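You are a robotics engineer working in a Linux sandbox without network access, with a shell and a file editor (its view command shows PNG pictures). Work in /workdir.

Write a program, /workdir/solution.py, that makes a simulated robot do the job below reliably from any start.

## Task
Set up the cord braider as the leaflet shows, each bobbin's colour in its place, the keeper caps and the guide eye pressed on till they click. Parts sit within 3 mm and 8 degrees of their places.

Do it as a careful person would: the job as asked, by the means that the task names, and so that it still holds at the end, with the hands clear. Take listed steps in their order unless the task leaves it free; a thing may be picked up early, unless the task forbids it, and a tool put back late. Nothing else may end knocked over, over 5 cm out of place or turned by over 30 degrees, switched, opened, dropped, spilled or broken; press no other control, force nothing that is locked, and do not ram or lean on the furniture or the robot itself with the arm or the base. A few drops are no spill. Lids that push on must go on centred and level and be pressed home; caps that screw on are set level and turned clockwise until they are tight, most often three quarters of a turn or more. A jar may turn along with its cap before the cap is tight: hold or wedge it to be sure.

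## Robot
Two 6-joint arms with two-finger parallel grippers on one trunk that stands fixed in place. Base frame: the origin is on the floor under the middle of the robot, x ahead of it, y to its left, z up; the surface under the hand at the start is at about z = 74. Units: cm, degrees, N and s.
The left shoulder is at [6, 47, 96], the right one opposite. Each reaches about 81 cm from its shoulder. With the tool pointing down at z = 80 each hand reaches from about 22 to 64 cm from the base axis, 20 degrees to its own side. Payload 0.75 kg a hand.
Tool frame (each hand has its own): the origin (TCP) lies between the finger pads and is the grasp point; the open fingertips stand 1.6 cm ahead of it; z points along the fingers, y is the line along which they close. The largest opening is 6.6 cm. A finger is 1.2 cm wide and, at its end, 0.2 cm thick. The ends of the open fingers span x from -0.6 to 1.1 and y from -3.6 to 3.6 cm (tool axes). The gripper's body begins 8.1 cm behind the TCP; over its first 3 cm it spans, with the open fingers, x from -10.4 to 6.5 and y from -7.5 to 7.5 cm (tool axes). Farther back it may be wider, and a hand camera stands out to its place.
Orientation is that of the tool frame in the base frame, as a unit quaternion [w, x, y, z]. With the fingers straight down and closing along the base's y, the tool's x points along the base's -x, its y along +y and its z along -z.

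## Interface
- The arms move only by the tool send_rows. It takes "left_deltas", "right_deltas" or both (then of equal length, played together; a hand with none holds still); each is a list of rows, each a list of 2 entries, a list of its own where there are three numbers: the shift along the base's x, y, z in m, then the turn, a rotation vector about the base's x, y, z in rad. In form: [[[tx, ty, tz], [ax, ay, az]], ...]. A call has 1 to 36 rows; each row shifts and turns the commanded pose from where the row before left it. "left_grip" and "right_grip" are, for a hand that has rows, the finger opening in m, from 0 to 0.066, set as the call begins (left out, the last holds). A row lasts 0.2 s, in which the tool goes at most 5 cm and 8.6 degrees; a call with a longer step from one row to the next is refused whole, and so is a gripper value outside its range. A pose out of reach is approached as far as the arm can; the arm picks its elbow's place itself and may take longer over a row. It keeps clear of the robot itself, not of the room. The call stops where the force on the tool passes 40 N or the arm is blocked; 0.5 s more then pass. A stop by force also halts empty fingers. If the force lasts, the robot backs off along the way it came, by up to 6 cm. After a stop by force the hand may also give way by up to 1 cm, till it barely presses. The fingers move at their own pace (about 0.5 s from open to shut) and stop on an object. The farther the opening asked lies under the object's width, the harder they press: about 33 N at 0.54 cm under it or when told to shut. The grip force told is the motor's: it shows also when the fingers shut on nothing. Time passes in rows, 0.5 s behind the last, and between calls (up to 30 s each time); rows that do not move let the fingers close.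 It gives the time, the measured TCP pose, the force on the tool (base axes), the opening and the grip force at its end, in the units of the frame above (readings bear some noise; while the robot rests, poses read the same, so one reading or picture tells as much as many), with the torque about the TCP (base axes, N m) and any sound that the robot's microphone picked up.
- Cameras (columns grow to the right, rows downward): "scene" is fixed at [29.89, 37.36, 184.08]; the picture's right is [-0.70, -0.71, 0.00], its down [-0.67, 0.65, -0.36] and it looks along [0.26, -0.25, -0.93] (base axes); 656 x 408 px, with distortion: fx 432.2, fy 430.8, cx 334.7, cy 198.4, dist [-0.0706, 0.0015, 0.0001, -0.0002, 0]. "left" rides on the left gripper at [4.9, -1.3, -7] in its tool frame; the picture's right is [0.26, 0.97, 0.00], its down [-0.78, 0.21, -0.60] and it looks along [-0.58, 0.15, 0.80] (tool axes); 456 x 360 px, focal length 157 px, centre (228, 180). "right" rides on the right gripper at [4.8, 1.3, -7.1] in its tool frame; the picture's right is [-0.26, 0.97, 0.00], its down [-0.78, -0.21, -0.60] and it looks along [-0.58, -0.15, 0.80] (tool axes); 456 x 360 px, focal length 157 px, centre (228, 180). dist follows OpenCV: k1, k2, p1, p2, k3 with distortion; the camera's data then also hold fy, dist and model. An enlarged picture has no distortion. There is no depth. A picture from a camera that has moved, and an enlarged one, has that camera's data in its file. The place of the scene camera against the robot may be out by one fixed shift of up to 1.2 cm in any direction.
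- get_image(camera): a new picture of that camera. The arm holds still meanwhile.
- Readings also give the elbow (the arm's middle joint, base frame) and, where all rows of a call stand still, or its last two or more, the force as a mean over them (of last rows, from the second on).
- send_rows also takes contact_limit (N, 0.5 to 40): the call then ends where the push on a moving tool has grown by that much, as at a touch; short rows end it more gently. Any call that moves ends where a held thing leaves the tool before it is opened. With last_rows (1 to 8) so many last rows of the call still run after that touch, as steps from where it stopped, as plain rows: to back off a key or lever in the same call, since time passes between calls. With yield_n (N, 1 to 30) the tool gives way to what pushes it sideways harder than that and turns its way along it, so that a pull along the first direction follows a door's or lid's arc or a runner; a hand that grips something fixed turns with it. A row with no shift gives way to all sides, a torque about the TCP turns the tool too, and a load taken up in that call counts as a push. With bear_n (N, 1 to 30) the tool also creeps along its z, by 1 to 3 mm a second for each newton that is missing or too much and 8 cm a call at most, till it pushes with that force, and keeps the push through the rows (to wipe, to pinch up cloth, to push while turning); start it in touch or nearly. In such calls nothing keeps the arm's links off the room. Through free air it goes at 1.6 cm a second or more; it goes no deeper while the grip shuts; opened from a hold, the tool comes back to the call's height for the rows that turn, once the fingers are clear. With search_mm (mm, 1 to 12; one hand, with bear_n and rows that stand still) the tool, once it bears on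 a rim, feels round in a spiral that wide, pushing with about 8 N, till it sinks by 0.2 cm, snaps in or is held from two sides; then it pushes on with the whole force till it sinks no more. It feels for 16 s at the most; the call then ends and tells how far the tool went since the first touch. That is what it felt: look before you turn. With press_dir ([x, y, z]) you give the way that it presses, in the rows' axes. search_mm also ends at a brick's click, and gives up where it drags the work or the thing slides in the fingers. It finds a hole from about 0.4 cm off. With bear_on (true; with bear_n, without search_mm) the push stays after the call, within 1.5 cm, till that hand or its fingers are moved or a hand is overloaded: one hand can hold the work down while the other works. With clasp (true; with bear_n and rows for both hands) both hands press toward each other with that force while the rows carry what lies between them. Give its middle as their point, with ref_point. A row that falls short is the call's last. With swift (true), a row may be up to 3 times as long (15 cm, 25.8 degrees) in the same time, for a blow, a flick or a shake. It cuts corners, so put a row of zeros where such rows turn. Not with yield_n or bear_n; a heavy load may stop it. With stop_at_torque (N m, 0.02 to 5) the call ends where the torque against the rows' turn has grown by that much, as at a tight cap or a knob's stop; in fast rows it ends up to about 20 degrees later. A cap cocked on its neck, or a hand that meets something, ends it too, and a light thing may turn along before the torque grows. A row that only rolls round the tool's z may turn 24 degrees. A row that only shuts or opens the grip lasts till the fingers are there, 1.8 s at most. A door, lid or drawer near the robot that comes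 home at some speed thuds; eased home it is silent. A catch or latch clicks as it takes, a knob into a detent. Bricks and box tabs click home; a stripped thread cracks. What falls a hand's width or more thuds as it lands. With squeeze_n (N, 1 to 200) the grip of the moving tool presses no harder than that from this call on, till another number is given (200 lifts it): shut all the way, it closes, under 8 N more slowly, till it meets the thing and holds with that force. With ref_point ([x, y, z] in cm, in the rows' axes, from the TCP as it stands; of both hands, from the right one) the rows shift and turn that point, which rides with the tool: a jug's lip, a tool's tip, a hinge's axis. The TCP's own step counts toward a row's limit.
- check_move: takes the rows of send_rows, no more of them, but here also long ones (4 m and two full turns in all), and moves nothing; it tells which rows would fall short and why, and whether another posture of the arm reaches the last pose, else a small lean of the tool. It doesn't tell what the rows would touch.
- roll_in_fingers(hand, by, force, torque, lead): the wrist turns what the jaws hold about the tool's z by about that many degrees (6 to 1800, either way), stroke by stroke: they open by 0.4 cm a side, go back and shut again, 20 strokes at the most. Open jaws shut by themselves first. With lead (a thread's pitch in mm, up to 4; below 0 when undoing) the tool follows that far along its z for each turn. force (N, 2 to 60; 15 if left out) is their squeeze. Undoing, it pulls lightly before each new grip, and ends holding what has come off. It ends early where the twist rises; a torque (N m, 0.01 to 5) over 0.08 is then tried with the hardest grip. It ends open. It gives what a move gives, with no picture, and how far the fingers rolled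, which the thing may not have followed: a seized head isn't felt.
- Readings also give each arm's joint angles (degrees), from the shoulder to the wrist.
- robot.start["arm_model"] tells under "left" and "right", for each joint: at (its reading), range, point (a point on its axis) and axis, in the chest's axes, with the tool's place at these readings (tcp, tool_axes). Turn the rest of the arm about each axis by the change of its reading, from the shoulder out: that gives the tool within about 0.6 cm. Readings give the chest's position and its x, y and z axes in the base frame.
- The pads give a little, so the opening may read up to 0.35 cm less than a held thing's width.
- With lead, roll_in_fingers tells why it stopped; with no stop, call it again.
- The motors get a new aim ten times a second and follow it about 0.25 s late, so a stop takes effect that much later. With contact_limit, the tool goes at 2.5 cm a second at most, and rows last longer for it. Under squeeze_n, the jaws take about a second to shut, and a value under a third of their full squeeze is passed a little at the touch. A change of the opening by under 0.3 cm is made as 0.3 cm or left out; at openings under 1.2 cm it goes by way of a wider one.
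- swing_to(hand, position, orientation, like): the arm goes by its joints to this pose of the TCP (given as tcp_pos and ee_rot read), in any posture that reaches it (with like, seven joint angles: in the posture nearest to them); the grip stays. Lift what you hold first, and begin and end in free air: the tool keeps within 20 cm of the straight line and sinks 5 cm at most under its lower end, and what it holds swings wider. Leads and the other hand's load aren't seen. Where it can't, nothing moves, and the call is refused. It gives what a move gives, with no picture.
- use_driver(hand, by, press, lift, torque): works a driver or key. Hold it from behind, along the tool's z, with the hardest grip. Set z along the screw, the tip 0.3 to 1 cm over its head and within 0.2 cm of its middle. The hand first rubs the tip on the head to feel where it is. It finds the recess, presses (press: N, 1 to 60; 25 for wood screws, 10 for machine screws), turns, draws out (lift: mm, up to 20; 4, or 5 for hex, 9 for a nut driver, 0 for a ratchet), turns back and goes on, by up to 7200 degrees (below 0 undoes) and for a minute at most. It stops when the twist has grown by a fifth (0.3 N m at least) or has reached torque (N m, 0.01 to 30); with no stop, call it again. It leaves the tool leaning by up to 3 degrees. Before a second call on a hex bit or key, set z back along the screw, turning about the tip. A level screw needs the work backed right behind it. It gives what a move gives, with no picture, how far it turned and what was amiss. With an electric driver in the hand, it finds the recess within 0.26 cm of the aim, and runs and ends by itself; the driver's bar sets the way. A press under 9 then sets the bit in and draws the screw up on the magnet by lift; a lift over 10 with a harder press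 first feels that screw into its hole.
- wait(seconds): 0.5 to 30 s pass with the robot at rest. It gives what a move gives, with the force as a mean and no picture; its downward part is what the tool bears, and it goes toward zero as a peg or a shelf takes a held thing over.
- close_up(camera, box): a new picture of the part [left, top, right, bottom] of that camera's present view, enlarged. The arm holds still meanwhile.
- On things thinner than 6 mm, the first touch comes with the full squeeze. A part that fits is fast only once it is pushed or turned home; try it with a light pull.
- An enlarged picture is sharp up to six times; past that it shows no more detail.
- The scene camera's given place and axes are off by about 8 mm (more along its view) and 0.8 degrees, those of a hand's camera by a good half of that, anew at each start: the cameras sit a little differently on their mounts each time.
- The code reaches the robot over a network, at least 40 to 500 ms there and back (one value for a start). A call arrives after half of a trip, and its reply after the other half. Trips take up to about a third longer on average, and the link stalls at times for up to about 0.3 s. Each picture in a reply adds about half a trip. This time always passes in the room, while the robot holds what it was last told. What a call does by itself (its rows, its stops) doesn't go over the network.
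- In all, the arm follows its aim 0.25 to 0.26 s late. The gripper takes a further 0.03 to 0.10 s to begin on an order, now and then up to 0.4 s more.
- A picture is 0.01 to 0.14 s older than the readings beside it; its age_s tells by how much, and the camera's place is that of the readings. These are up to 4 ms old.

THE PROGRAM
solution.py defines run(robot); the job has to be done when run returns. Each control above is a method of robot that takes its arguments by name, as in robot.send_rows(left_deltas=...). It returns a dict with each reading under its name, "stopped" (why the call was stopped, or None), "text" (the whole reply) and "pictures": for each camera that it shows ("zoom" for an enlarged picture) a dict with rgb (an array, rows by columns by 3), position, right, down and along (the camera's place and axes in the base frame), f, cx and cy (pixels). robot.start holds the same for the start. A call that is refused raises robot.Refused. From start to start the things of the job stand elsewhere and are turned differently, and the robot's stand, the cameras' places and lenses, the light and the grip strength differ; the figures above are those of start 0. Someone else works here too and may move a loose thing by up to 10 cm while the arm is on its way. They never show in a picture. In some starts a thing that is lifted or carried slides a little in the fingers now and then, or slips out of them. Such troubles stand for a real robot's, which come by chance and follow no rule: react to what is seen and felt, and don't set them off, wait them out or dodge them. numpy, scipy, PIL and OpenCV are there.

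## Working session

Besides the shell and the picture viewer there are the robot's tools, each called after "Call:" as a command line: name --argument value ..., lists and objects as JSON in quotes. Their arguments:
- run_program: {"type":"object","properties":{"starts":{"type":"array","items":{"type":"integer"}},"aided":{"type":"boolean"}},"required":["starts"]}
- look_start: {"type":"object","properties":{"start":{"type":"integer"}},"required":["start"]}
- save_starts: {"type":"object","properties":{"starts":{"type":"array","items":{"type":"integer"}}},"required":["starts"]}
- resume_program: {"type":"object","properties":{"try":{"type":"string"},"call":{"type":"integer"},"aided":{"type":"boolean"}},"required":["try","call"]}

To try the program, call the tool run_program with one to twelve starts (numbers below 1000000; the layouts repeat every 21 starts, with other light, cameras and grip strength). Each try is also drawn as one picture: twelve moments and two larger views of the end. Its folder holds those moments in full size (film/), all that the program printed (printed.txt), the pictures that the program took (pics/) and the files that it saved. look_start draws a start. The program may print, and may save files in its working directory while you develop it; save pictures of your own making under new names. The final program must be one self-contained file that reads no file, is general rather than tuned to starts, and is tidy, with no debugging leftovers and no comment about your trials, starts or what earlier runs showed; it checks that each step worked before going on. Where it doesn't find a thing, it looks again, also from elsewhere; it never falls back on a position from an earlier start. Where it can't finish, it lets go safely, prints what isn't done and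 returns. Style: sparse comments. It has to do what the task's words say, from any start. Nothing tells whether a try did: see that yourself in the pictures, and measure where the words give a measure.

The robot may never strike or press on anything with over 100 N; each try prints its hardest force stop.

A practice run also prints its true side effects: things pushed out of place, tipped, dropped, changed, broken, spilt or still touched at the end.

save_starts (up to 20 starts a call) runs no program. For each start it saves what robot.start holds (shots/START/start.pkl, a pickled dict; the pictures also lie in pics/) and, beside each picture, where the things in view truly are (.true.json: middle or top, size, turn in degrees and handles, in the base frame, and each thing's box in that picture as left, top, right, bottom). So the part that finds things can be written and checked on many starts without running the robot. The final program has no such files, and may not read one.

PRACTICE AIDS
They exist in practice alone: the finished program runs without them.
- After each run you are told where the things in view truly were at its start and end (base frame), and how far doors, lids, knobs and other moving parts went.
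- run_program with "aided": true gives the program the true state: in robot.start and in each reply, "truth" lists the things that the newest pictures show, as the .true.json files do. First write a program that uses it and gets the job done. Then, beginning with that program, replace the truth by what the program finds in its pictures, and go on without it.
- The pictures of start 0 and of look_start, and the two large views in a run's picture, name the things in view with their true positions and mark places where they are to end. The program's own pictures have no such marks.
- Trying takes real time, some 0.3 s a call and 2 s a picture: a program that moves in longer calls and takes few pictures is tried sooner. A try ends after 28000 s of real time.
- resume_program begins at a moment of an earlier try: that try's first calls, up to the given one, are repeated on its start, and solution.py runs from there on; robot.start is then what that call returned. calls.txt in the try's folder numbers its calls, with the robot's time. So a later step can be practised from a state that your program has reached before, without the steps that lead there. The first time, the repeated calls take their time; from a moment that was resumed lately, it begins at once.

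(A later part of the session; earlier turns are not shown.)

```bash
cd /workdir; sed -n 1400,1720p solution.py
```

```text
        good = fit.share > 0.55 and fit.count > 60
        if good:
            arm.learn(arm.sensitivity(fit.T[:3, 3]), fit, B)
        return good

    def calibrate(self, arm):
        used, seen, fingers_seen = [], 0, False
        for distances in ((34, 38), (26, 30, 34), (22, 26, 30), (22, 26, 30), (30, 38), (30, 38)):
            q = self.vantages(arm, self.base.T[:3, 3], distances, 92 if seen else 96)
            if len(q) and not (seen >= 3 and fingers_seen):
                novelty = np.min([norm((q - u) * [2, 2, 2, 1, 1, 0.5]) for u in used], 0) if used else 0
                used.append(q[np.argmax(novelty - 0.3 * posture_cost(q))])
                self.travel(arm, used[-1])
                fingers_seen = fingers_seen or self.sight_fingers(arm, 0.985 - 0.04 * len(used))
                seen += self.sight_base(arm)
        if not seen:
            raise Trouble("the %s hand's camera does not find the base" % arm.name)
        arm.calibrated = True
        self.park(arm)

    def sight(self, arm, thing, T, doubt):
        """Where the hand's camera finds the thing, within doubt of the pose T; None if it does not.

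        A pose that is known closely is kept if too little of the thing can show.
        """
        view = arm.view(apply(T, thing.shape.bounds()), doubt + 0.5)
        ahead = unit((T[:3, 3] - view.T[:3, 3]) * [1, 1, 0])
        guesses = [pose(d * ahead) @ T for d in np.arange(-int(doubt), int(doubt) + 1)]
        tilt = 3 if not thing.upright() else 0.05 if thing.kind is ARCH else 1
        shift = pose(T[:3, 3] - thing.T[:3, 3])
        others = [(shape, shift @ P) for shape, P in occluders(view, thing, self.things + [self.stand()])]
        if doubt < 1 and len(view.outline(thing.shape, T, others)[0]) < 50:
            return T
        sigma = spread([doubt, doubt, 0.4, tilt, tilt, 5])
        fit = locate(thing.shape, guesses, view, sigma, int(max(doubt * view.scale(T), 10)), others)
        own = likeness(view, part(thing.kind, fit.T), [t for t in self.things if t is not thing])[0]
        least = 0.5 if thing.sunk or doubt < 2 else max(0.62 - 0.03 * self.strays[thing.kind], 0.5)
        return fit.T if fit.share > least and own > (0.4 if doubt > 2 else 0.25) else None

    def sight_held(self, arm):
        """Finds how the part now sits in the fingers. The arch's bar hides its legs, so their tilt is left as it is."""
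        shape, T, expected = arm.held.shape, arm.tool(), arm.tool() @ arm.hold
        view = arm.view(apply(expected, shape.bounds()), 0.8)
        view.blockers.pop()
        tilt = 0.05 if arm.held.kind is ARCH else 2
        sigma = spread([0.3, 0.1, 0.3, tilt, 5, tilt], T @ pose(PAD), expected)
        others = occluders(view, Thing(shape, expected), self.things)
        fit = locate(shape, expected, view, sigma, 16, others)
        if fit.share < 0.8:
            swings = T @ pose(PAD) @ np.array([turn(a * DEG * EY) for a in range(-40, 41, 4)]) @ pose(-PAD) @ arm.hold
            slides = [raised(swings, -drop) for drop in np.arange(5) / 2]
            slipped = max(locate(shape, slides, view, 2 * sigma, 15, others, 10),
                          locate(shape, swings[4:-4:2], view, 4 * sigma, 80, others, 6), key=lambda f: f.share)
            fit = slipped if slipped.share > np.clip(0.75, fit.share + 0.05, fit.share + 0.15) else fit
        if arm.held.kind is ARCH:
            # The bar looks much the same all along, so a shift along it needs clear evidence.
            unshifted = fit.T @ pose(apply(inv(fit.T) @ expected, EYE_SEAT)[0] * EX)
            unshifted = refine(shape, unshifted, [view], sigma, 5, others, expected)
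            fit = unshifted if unshifted.share > fit.share - 0.05 else fit
        if fit.share > 0.5:
            arm.hold = inv(T) @ fit.T
        return fit.share > 0.5

    def sight_legs(self, arm, observer):
        """Finds the legs of the held arch with the other hand's camera, and returns the arch's pose."""
        self.sight_base(observer)
        arch = Thing(ARCH.shape, arm.tool() @ arm.hold)
        view = observer.view(arch.box(), 1)
        others = occluders(view, arch, self.things) + [(fingers(arm.gap), arm.tool())]
        bar = arch.T @ pose(EYE_SEAT)
        guesses = [bar @ turn(a * DEG * EX) @ inv(pose(EYE_SEAT)) for a in sorted(range(-16, 17, 2), key=abs)]
        sigma = spread([0.15, 0.15, 0.15, 2, 0.7, 0.7], bar, arch.T)
        fit = max((refine(arch.shape, T, [view], sigma, 6, others, arch.T) for T in guesses[:5]), key=lambda f: f.share)
        if fit.share < 0.78:
            twisted = locate(arch.shape, guesses, view, 9 * sigma, 14, others, 12)
            fit = twisted if twisted.share > fit.share + 0.08 else fit
        if fit.share > 0.5:
            arm.hold = inv(arm.tool()) @ fit.T
        return arm.tool() @ arm.hold


# ---------------------------------------------------------------- taking, fitting and pressing

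STIFFNESS = np.array([160, 190, 600, 15, 75, 10]) * 100.0
SECOND_TRIES = 0.15 * np.array([(0, 0, 0), (0, 0, 0), (0, 0, 0), (1, 0, 0), (-1, 0, 0), (0, 1, 0), (0, -1, 0)])


def aligned(place, hold, near):
    """The tool pose, near the given one, that puts a part held like this at the place."""
    if not place.kind.turned:
        return max(place.T @ place.kind.turns @ inv(hold), key=lambda T: np.trace(T[:3, :3].T @ near[:3, :3]))
    R = swing(near[:3, :3] @ hold[:3, 2], place.T[:3, 2]) @ near[:3, :3]
    return pose(place.T[:3, 3] - R @ hold[:3, 3], R)


def misfit(T, place):
    """How far a part at T is beside and above the place, and by how many degrees it is turned from it."""
    turned = angle(T[:3, 2], place.T[:3, 2])
    if not place.kind.turned:
        turned = min(norm(rotvec(inv(T) @ P)) for P in place.T @ place.kind.turns)
    return norm((T - place.T)[:2, 3]), (T - place.T)[2, 3], turned / DEG


def started(thing, place):
    """Whether the part already sits on or in its place, though maybe not home."""
    beside, above, turned = misfit(thing.T, place)
    return thing.kind is place.kind and beside < 0.5 and turned < 7 and above < place.sunk - 0.2


def behind(thing, kind, way):
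    """The place from which the foot of an upright part of that kind can push the thing along the way."""
    points = apply(thing.T, thing.kind.points)
    foot = np.r_[thing.spots().mean(0)[:2], points[:, 2].min() + 0.35]
    back = next(d for d in itertools.count(1.1, 0.1) if kind.shape.distance(points - foot + d * way).min() > 0.05)
    return part(kind, pose(foot - (back + 0.6) * way))


class Handler(Workcell):
    """Moves one part at a time."""

    def __init__(self, robot):
        super().__init__(robot)
        self.attempt, self.failures = None, []

    def costs(self, arm, T, openings, place, things):
        """The handling costs of the tool poses, raised near those at which something went wrong before."""
        cost = handling_costs(arm, T, openings, place, [t for t in things if t is not place] + [self.stand()])
        for P in (P for who, P in self.failures if who is arm):
            cost += 6 * (norm((T - P)[:, :3, 3]) < 3) * ((T[:, :3, :3] * P[:3, :3]).sum((1, 2)) > 2.85)
        return cost

    def refind(self, arm, thing, T, doubt):
        """Where the thing shows near the pose T. If it does not, it is forgotten and sought in any pose."""
        seen = self.sight(arm, thing, T, doubt)
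        if seen is None:
            self.things.remove(thing)
            self.strays[thing.kind] += 1
            if not thing.sunk:
                self.scan(arm, thing.spots())
            if thing.kind not in missing(self.things) and self.strays[thing.kind] == 1:
                self.attempt = None
            raise Trouble("the %s is not where it was" % thing.kind.name)
        return seen

    def take(self, arm, thing, k, grip):
        """Closes the fingers on the part, with that one of its grips in the k-th of its turns."""
        grasp, width = thing.kind.turns[k] @ thing.kind.grasps[grip], thing.kind.width[grip]
        arm.opening, seen = thing.kind.opening[grip], thing.T
        margin = (arm.opening - width) / 2
        self.park(self.other(arm))
        arm.grip(arm.opening)
        self.attempt = arm, seen @ grasp
        self.travel(arm, within_reach(arm, raised(seen @ grasp, 6)))
        for doubt, height, within in ((2.2, 2.5, 0.5), (0.6, 0.8, 0.3), (0.4, 0, 0.14)):
            if height > 2 and (gone := self.forget_moved()):
                self.attempt = None
                raise Trouble("the %s has been moved" % gone[0].kind.name)
            seen = self.refind(arm, thing, seen, doubt)
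            arm.go(raised(seen @ grasp, height), min(within, margin / 2), wiggle=height > 2 or margin > 0.6)
        hold = inv(arm.tool()) @ seen
        hold[1, 3] = inv(grasp)[1, 3]
        thing.T = seen
        self.things.remove(thing)
        arm.grip(0)
        if not -0.55 < arm.gap - width < 0.3:
            arm.grip(arm.opening)
            raise Trouble("the fingers did not close on the %s" % thing.kind.name)
        arm.held, arm.hold, self.link.clicked = thing, hold, False

    def lift(self, arm):
        """Raises the part, first drawing it out from under whatever overhangs it."""
        T, ways = arm.tool(), [d * rot(a * DEG * EZ)[:, 0] for d in (0, 1, 2) for a in range(0, 360, 30)]
        if not arm.held.sunk:
            points = apply(T @ arm.hold, arm.held.kind.points)
            swept = np.vstack([points + h * EZ for h in np.arange(1, 5, 0.5)])
            clear = clearance(np.array(ways)[:, None] + swept, np.zeros(len(swept)), self.around(arm), 0.7)
            way = ways[np.argmax(clear - 0.25 * norm(ways))]
            if way.any():
                arm.creep(T := pose(way + 0.2 * EZ) @ T)
        arm.creep(raised(T, arm.held.sunk + 2.5))
        if not self.sight_held(arm) and not self.sight_held(arm):
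            raise Trouble("the %s does not show in the fingers" % arm.held.kind.name)

    def best_goal(self, arm, place):
        """The best tool pose at which the held part is at the place, or None."""
        T = place.T @ place.kind.turns @ inv(arm.hold)
        cost = self.costs(arm, T, arm.opening, place, self.things)
        return T[cost.argmin()] if np.isfinite(cost.min()) else None

    def carry(self, arm, place):
        """Takes the held part to above the place, and returns the tool pose at which it would be home."""
        goal = self.best_goal(arm, place)
        if goal is None:
            raise Trouble("the %s cannot be brought to its place as it is held" % place.kind.name)
        self.attempt = arm, goal
        self.travel(arm, arm.joints(raised(goal, place.sunk + 2.3)))
        return goal

    def line_up(self, arm, place, goal, observer):
        """Hovers over the place till the pictures agree, and returns the tool pose at which the part is home."""
        for _ in range(4):
            if place.sunk:
                self.sight_base(arm)
            aim = copy.copy(place)
            if place.kind is EYE and place.sunk:
                arch = next(t for t in self.things if t.kind is ARCH)
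                seen = self.sight(arm, arch, arch.T, 0.5)
                if seen is None:
                    raise Trouble("the arch does not show")
                aim.T = seen @ pose(EYE_SEAT)
            if not self.sight_held(arm) and place.sunk:
                raise Trouble("the %s does not show in the fingers" % place.kind.name)
            if observer:
                self.sight_legs(arm, observer)
            goal = aligned(aim, arm.hold, goal)
            miss = offset(raised(goal, place.sunk + 2), arm.tool())
            if norm(miss[3:]) > 9 * DEG:
                goal = self.carry(arm, place)
            else:
                arm.settle(arm.line(raised(goal, place.sunk + 2)))
            if norm(miss[:2]) < 0.5 and norm(miss[3:]) < 2 * DEG:
                break
        return goal

    def enter(self, arm, goal, depth):
        """Eases the part down; whether it has gone in, or has stopped on the rim."""
        for height in (1.4, 0.9, 0.5, 0.3, 0.3):
            arm.creep(raised(goal, depth + height))
            if height < 0.6 and norm(offset(arm.tool(), goal)[:2]) < 0.12:
                break
        for _ in range(3):
            arm.creep(raised(goal, max(depth - 1.0, -0.3)), 0.5)
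            if not depth or offset(arm.tool(), goal)[2] < max(depth - 0.6, 0.62 * depth):
                return True
            if arm.force[2] > 6:
                break
        return False

    def press(self, arm, goal, snaps):
        """Pushes straight down, harder and harder, till the part clicks or, if it has no catch, is home."""
        start, J, trim = arm.aim.copy(), jacobian(arm.q), 0
        for force in np.arange(3, 64, 3):
            trim = trim + 0.5 * np.linalg.solve(J, offset(goal, arm.tool()) * [1, 1, 0, 1, 1, 1])
            arm.send([start - force * J[2] / STIFFNESS + trim] * 3)
            home = self.link.clicked if snaps else offset(arm.tool(), goal)[2] < 0.15
            if home or arm.force[2] > (33 if snaps else 14):
                break
        arm.send(arm.ramp(start, 1.0))

    def bring(self, arm, place):
        """Carries the held part to the place and starts it in; returns the tool pose at which it is home."""
        self.park(self.other(arm))
        goal, observer = self.carry(arm, place), None
        if place.kind is ARCH:
            legs = apply(arm.tool() @ arm.hold, [(x, 0, z) for x in (-9, 9) for z in range(-1, 11)])
            observer = self.look_at([self.other(arm)], legs, (20, 24, 28, 33, 38, 45), TABLE, 0.4)
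        for shift in SECOND_TRIES:
            goal = pose(shift) @ self.line_up(arm, place, goal, observer)
            entered = self.enter(arm, goal, place.sunk)
            if entered and (not observer or misfit(self.sight_legs(arm, observer), place)[0] < 0.9):
                return goal
            arm.settle(arm.line(raised(goal, place.sunk + 2)))
        raise Trouble("the %s does not go in" % place.kind.name)

    def seat(self, arm, place, goal):
        """Pushes the part home and eases off. The arch has play in its sockets and is drawn upright by its eye."""
        arm.follow(raised(goal, -0.5))
        if place.snaps() and not self.link.clicked or offset(arm.tool(), goal)[2] > 0.3 and place.sunk:
            self.press(arm, goal, place.snaps())
        arm.follow(raised(goal, 0.2))
        if place.kind is EYE and place.sunk:
            arm.go(raised(aligned(place, arm.hold, goal), 0.1), 0.08, wiggle=False)

    def leave(self, arm, place, goal):
        """Seats the part and lets go, whatever happens meanwhile; whether it then sits as it should."""
        thing, snaps = arm.held, place.snaps()
        with contextlib.suppress(Trouble):
            self.seat(arm, place, goal)
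        wide = thing.kind.opening.max()
        if room(arm, arm.q[None], wide, self.things)[0] > 0.8:
            arm.opening = wide
        thing.T, thing.sunk, arm.held = place.T, place.sunk, None
        self.things.append(thing)
        arm.grip(arm.opening)
        arm.settle(arm.line(raised(arm.tool(), min(place.sunk + 2.5, 4))))
        if place.sunk:
            self.sight_base(arm)
        if snaps and self.link.clicked:
            return True
        seen = self.refind(arm, thing, place.T, 0.6)
        beside, above, turned = misfit(seen, place)
        if place.sunk and beside < 0.7 and above < 0.3 and turned < 4.5:
            return not snaps
        thing.T = seen
        return not place.sunk

    def shove(self, arm, thing, target):
        """Pushes the thing toward the target, in short strokes, with the foot of the held part."""
        way = (target - thing.T[:3, 3]) * [1, 1, 0]
        for _ in range(10):
            self.carry(arm, behind(thing, arm.held.kind, unit(way)))
            thing.T = self.refind(arm, thing, thing.T, 1.5)
            way = (target - thing.T[:3, 3]) * [1, 1, 0]
            if norm(way) < 1.5:
                break
            goal = self.bring(arm, behind(thing, arm.held.kind, unit(way)))
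            arm.creep(pose(2.6 * unit(way)) @ goal)
            thing.T = pose(1.8 * unit(way)) @ thing.T
            arm.creep(raised(pose(2 * unit(way)) @ goal, 2.5))


# ---------------------------------------------------------------- the job

COLOURS = "blue", "red", "red", "gold"
EASY, FAIR, PATIENCE, MOST_MOVES = 18, 30, 6, 70


def leaflet_steps(B):
    """The places of the parts on the base at B, step by step."""
    return [[part(CARRIER, B @ pose((*hole, -1.6)), 1.6) for hole in HOLES],
            [part(BOBBINS[colour], B @ pose((*hole, 1.6)), 6.3) for hole, colour in zip(HOLES, COLOURS)],
```

```bash
cd /workdir; sed -n 1720,2002p solution.py
```

```text
            [part(BOBBINS[colour], B @ pose((*hole, 1.6)), 6.3) for hole, colour in zip(HOLES, COLOURS)],
            [part(CAP, B @ pose((*hole, 6.8)), 1.1) for hole in HOLES],
            [part(ARCH, B @ pose((0, 0, 0.1), rot(-np.pi / 2 * EZ)), 3.0)],
            [part(EYE, B @ pose((0, 0, 0.1)) @ pose(EYE_SEAT), 0.8)],
            [part(CRANK, B @ pose((0, -16.4, -0.65), rot(np.pi * EZ)), 2.2)]]


class Job(Handler):
    def __init__(self, robot):
        super().__init__(robot)
        self.steps, self.bound_for = [], []

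    def open_steps(self):
        return list(filter(None, ([goal for goal in step if goal not in self.fitted] for step in self.steps)))

    def parts_for(self, goals):
        return [t for t in self.things if t not in self.fitted.values() and any(t.kind is g.kind for g in goals)]

    def near_base(self, goals):
        return [t for t in self.parts_for(goals) if not t.sunk and self.base.distance(t.T[:3, 3]) < 16]

    def vacant(self, place, things):
        """Whether none of the things is in the way of a part at this place."""
        return all(t.distance(place.spots()).min() > 0 for t in things
                   if not place.sunk or t.loose and t not in self.fitted.values())

    def table(self, place, things):
        """The cost of handling the part at this place, by arm, turn and grasp."""
        kind = place.kind
        T = (place.T @ kind.turns[:, None] @ kind.grasps).reshape(-1, 4, 4)
        costs = [self.costs(arm, T, kind.opening, place, things).reshape(len(kind.turns), -1) for arm in self.arms]
        return np.array(costs) + kind.cost + kind.fitting_cost * (place.snaps() or place in self.steps[-1])

    def spare_places(self, thing, more_rests=()):
        """Where the part can wait for a new grasp."""
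        kind, things = thing.kind, [t for t in self.things if t is not thing]
        places = [goal for goal in self.steps[0] if kind is CARRIER and goal not in self.fitted]
        rests = kind.rests[:1] if kind.turned and kind is not CARRIER else []
        if kind is CRANK:
            rests += [turn(a * DEG * EZ) @ kind.rests[0] for a in range(0, 360, 30)]
        if kind is not ARCH and not thing.upright():
            lying = [T for T in kind.rests if abs(T[2, 2]) < 0.3 and T[2, 1] * thing.T[2, 1] >= -kind.turned]
            rests += [turn(a * DEG * EZ) @ T for T in lying for a in range(0, 360, 60)]
        rests += more_rests
        X = level_grid(26, 46, -30, 31, TABLE, 1.5).reshape(-1, 3)
        clear = np.min([t.distance(X + 0.8 * EZ) for t in things], 0)
        far = np.max([norm((X - arm.shoulder)[:, :2]) for arm in self.arms], 0)
        cost = np.maximum(far, 57) - 3 * np.minimum(clear, 8) + np.where(clear < 3.5, np.inf, 0)
        for _ in range(3 if len(rests) < 2 else 2):
            if np.isfinite(cost.min()):
                spot = X[cost.argmin()]
                places += [part(kind, pose(spot - apply(T, kind.spots).mean(0) * [1, 1, 0]) @ T) for T in rests]
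                cost[norm(X - spot) < 7] = np.inf
        return places

    def route(self, thing, goal=None, without=None):
        """The cost and the moves that bring the part to the goal, or else out of the way."""
        things = [t for t in self.things if t is not thing and t is not without]

        def table(place):
            return self.table(place, things) + (3 * (not place.upright()) if self.vacant(place, things) else np.inf)

        places = [thing] + [goal] * bool(goal)
        tables = [self.table(thing, things)] + [table(place) for place in places[1:]]
        if not goal or best_move(*tables)[0] > 12 + tables[0].min() + tables[1].min():
            places += [place for place in self.spare_places(thing) if place is not goal]
            tables += [table(place) for place in places[len(tables):]]
        ends = [1] if goal else [i for i, p in enumerate(places) if not p.sunk and norm((p.T - thing.T)[:2, 3]) > 5]
        cost, moves = best_route(tables, ends) if ends else (np.inf, [])
        return cost, thing, [(self.arms[arm], k, grasp, places[place]) for arm, k, grasp, place in moves]

    def tracks(self, thing, things):
        """Free straight tracks (direction, places) that lead the part to where it is easy to take, the best first."""
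        found = []
        for length, azimuth in itertools.product((7, 10, 13, 16), range(0, 360, 15)):
            way = rot(azimuth * DEG * EZ)[:, 0]
            track = [part(thing.kind, pose((0, 0, 0.2) + d * way) @ thing.T) for d in range(1, length + 1)]
            clear = np.min([t.distance(np.array([place.spots() for place in track])).min(1) for t in things], 0)
            if clear.min() > 0 and (cost := max(self.table(place, things).min() for place in track[-3::2])) < EASY:
                found.append((cost + 0.4 * length - 4 * min(*clear[3:], 1.5), way, [thing] + track[::3]))
        return [track[1:] for track in sorted(found, key=lambda track: track[0])]

    def rake(self, thing):
        """Frees a part that is hard to get at with a carrier or a bobbin; whether a way was found to do so."""
        things = [t for t in self.things if t is not thing]
        tools = [t for t in self.parts_for(self.steps[0] + self.steps[1]) if t is not thing]
        pickups, options = {tool: self.table(tool, self.things) for tool in tools}, []
        for (way, track), kind in itertools.product(self.tracks(thing, things), dict.fromkeys(t.kind for t in tools)):
            strokes = [behind(place, kind, way) for place in track]
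            if self.vacant(strokes[0], things):
                pushing = np.max([self.table(place, things).min(1, keepdims=True) for place in strokes], 0)
                options += [(*best_move(pickups[t], pushing), t, track[-1]) for t in tools if t.kind is kind]
                if min(option[0] for option in options) < EASY:
                    break
        cost, move, tool, end = min(options, key=lambda option: option[0], default=[np.inf] * 4)
        if cost < FAIR:
            arm, self.bound_for = self.arms[move[0]], []
            self.take(arm, tool, *move[1:])
            self.lift(arm)
            self.shove(arm, thing, end.T[:3, 3])
            self.set_down(arm)
        return cost < FAIR

    def unblock(self, thing, goal, cost):
        """A route out of the way for a neighbour that makes the part's route cost so much, if there is one."""
        for blocker in self.parts_for(sum(self.open_steps(), [])):
            near = min(blocker.distance(place.T[:3, 3]) for place in (thing, goal or thing)) < 14
            if near and blocker is not thing and cost > (FAIR if blocker.sunk else EASY):
                if self.route(thing, goal, blocker)[0] < min(0.7 * cost, 2 * FAIR):
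                    if (aside := self.route(blocker))[0] < cost - 5:
                        return aside
        return None

    def rescue(self, steps):
        """A route out of the way for a part that would be walled in by the time its turn comes."""
        for i, goals in enumerate(steps):
            then = [t for t in self.things if t not in self.parts_for(sum(steps[:i], []))] + sum(steps[:i + 1], [])
            for thing in self.near_base(goals):
                later = self.table(thing, then).min()
                if later > 16 and self.table(thing, self.things).min() < later - 6:
                    if (route := self.route(thing))[0] < 10 + later:
                        return self.unblock(thing, None, route[0]) or route
        return None

    def next_route(self, goals):
        """The route for the part that would be hardest to fit later, or for one that stands in its way."""
        parts = self.parts_for(goals)
        if not parts:
            raise Trouble("the %s is not to be found" % goals[0].kind.name)
        rest = [t for t in self.things if t not in parts]

        def direct(extra):
            here, there = ([self.table(p, rest + extra) for p in places] for places in (parts, goals))
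            return np.array([[0 if started(t, g) else min(best_move(a, b)[0], 60) if t.kind is g.kind else 1000
                              for t, a in zip(parts, here)] for g, b in zip(goals, there)])

        now, later = direct([]), direct(goals)
        pairs = sorted(zip(*linear_sum_assignment(now)), key=lambda pair: -later[pair] - now[pair])
        pairs = [pair for pair in dict.fromkeys(pairs + list(np.ndindex(now.shape))) if now[pair] < 1000]
        routes = []
        for i, j in pairs:
            routes.append(self.route(parts[j], goals[i]))
            if routes[-1][0] < FAIR:
                return self.unblock(parts[j], goals[i], routes[-1][0]) or routes[-1]
        best = min(routes, key=lambda route: route[0])
        for i, j in pairs[:len(goals)]:
            if aside := self.unblock(parts[j], goals[i], best[0]):
                return aside
        if not np.isfinite(best[0]):
            raise Trouble("no hand can bring the %s to its place" % goals[0].kind.name)
        return best

    def move(self, thing, moves):
        self.bound_for = [moves[-1][-1]]
        for arm, k, grasp, place in moves:
            kind = thing.kind
            self.take(arm, thing, k, grasp)
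            if started(thing, place):
                goal = aligned(place, arm.hold, arm.tool())
            else:
                self.lift(arm)
                goal = self.bring(arm, place)
            if not self.leave(arm, place, goal):
                raise Trouble("the %s is not home" % kind.name)
        self.enlist(thing, place)

    def enlist(self, thing, place):
        if any(place in step for step in self.steps):
            self.fitted[place] = thing

    def back_off(self, arm):
        """Raises the hand out of whatever it is in or near."""
        height = 2.5 + (arm.held.kind.size / 2 if arm.held else 1.5)
        if room(arm, arm.q[None], arm.gap, self.around(arm), bool(arm.held))[0] < 2:
            arm.settle(arm.ramp(within_reach(arm, raised(arm.tool(), min(height, 8))), 1.5))

    def set_down(self, arm):
        """Leaves the held part where it was to go, at a spare place, where it came from, or else the way it hangs."""
        thing, origin = arm.held, copy.copy(arm.held)
        places = self.bound_for + sorted(self.spare_places(origin) + [origin], key=lambda place: not place.upright())
        for place in places + self.spare_places(origin, [thing.kind.resting(arm.tool() @ arm.hold)]):
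            if arm.held and self.vacant(place, self.things) and self.best_goal(arm, place) is not None:
                try:
                    if self.leave(arm, place, self.bring(arm, place)):
                        self.enlist(thing, place)
                except Trouble as trouble:
                    self.regain(trouble)

    def regain(self, trouble):
        print("Setback: %s." % trouble)
        self.failures += [self.attempt] * (self.attempt is not None)
        self.attempt = None
        for arm in self.arms:
            if isinstance(trouble, Lost) and arm.held:
                self.strays[arm.held.kind] += 1
                arm.held = None
                arm.grip(arm.opening)
            self.back_off(arm)

    def clear_hands(self):
        for arm in self.arms:
            if arm.held:
                self.set_down(arm)
            if arm.held:
                raise Trouble("there is nowhere to leave the %s" % arm.held.kind.name)
        self.park(*self.arms)

    def take_stock(self):
        """Brings what is known of the things up to date."""
        self.clear_hands()
        for arm in self.arms:
            arm.anchor()
        if self.base is None:
            self.find_base()
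            self.steps = leaflet_steps(self.base.T)
        self.forget_moved()
        known, places = list(self.things), sum(self.open_steps()[:1], [])
        view = self.survey(places) if missing(self.things) else None
        for arm in self.arms:
            if not arm.calibrated:
                self.calibrate(arm)
        # What seems not to stand upright is believed only if the hands' cameras find it too, or find nothing better.
        doubtful = [t for t in self.things if t.loose and t not in known and not t.upright()]
        for thing in doubtful:
            self.things.remove(thing)
            self.inspect(thing.spots())
        if missing(self.things):
            self.search(view, places)
        for thing in doubtful:
            if thing.kind in missing(self.things) and self.vacant(thing, self.things):
                self.things.append(thing)
        self.strays.update(kind for kind in missing(self.things) if kind.loose)

    def check(self):
        """Forgets the fitted parts whose colours the fixed camera does not see in their places."""
        self.park(*self.arms)
        view = self.overview(np.vstack([t.box() for t in self.fitted.values()]), 1)
        for goal, thing in list(self.fitted.items()):
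            own, _, visible = likeness(view, thing, self.things)
            if visible > 0.4 and own < 0.3:
                self.things.remove(self.fitted.pop(goal))
        if self.open_steps():
            raise Trouble("the %s is no longer in its place" % self.open_steps()[0][0].kind.name)

    def assemble(self):
        for _ in range(MOST_MOVES):
            if not (steps := self.open_steps()):
                return self.check()
            fixed = [t for t in self.things if not t.loose or t in self.fitted.values()]
            wedged = (t for t in self.near_base(sum(steps, []))
                      if self.table(t, fixed).min() > (EASY if t.kind in (CAP, EYE) else FAIR))
            if any(map(self.rake, wedged)):
                continue
            cost, thing, moves = self.rescue(steps) or self.next_route(steps[0])
            self.move(thing, moves)
        raise Trouble("the moves do not bring the job on")

    def finish(self):
        """Does the job, starting afresh after each trouble; returns the last trouble if it cannot be done."""
        trouble, stuck_at = None, []
        while stuck_at.count(len(self.fitted)) < PATIENCE:
            try:
                if trouble:
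                    self.regain(trouble)
                self.take_stock()
                return self.assemble()
            except (Trouble, np.linalg.LinAlgError) as latest:
                trouble = latest
                stuck_at.append(len(self.fitted))
        with contextlib.suppress(Trouble):
            self.regain(trouble)
            self.clear_hands()
        return trouble


def run(robot):
    job = Job(robot)
    trouble = job.finish()
    if trouble:
        left = [goal.kind.name for step in job.open_steps() for goal in step] or ["everything"]
        print("Stopped: %s. Not done: %s." % (trouble, ", ".join(left)))
    else:
        print("The braider is set up.")
```

```bash
cd /workdir; cp solution.py ex/final_041.py; pgrep -af sim3; ls runs | tail -3
```

```text
040_start258
040_start259
040_start260
```

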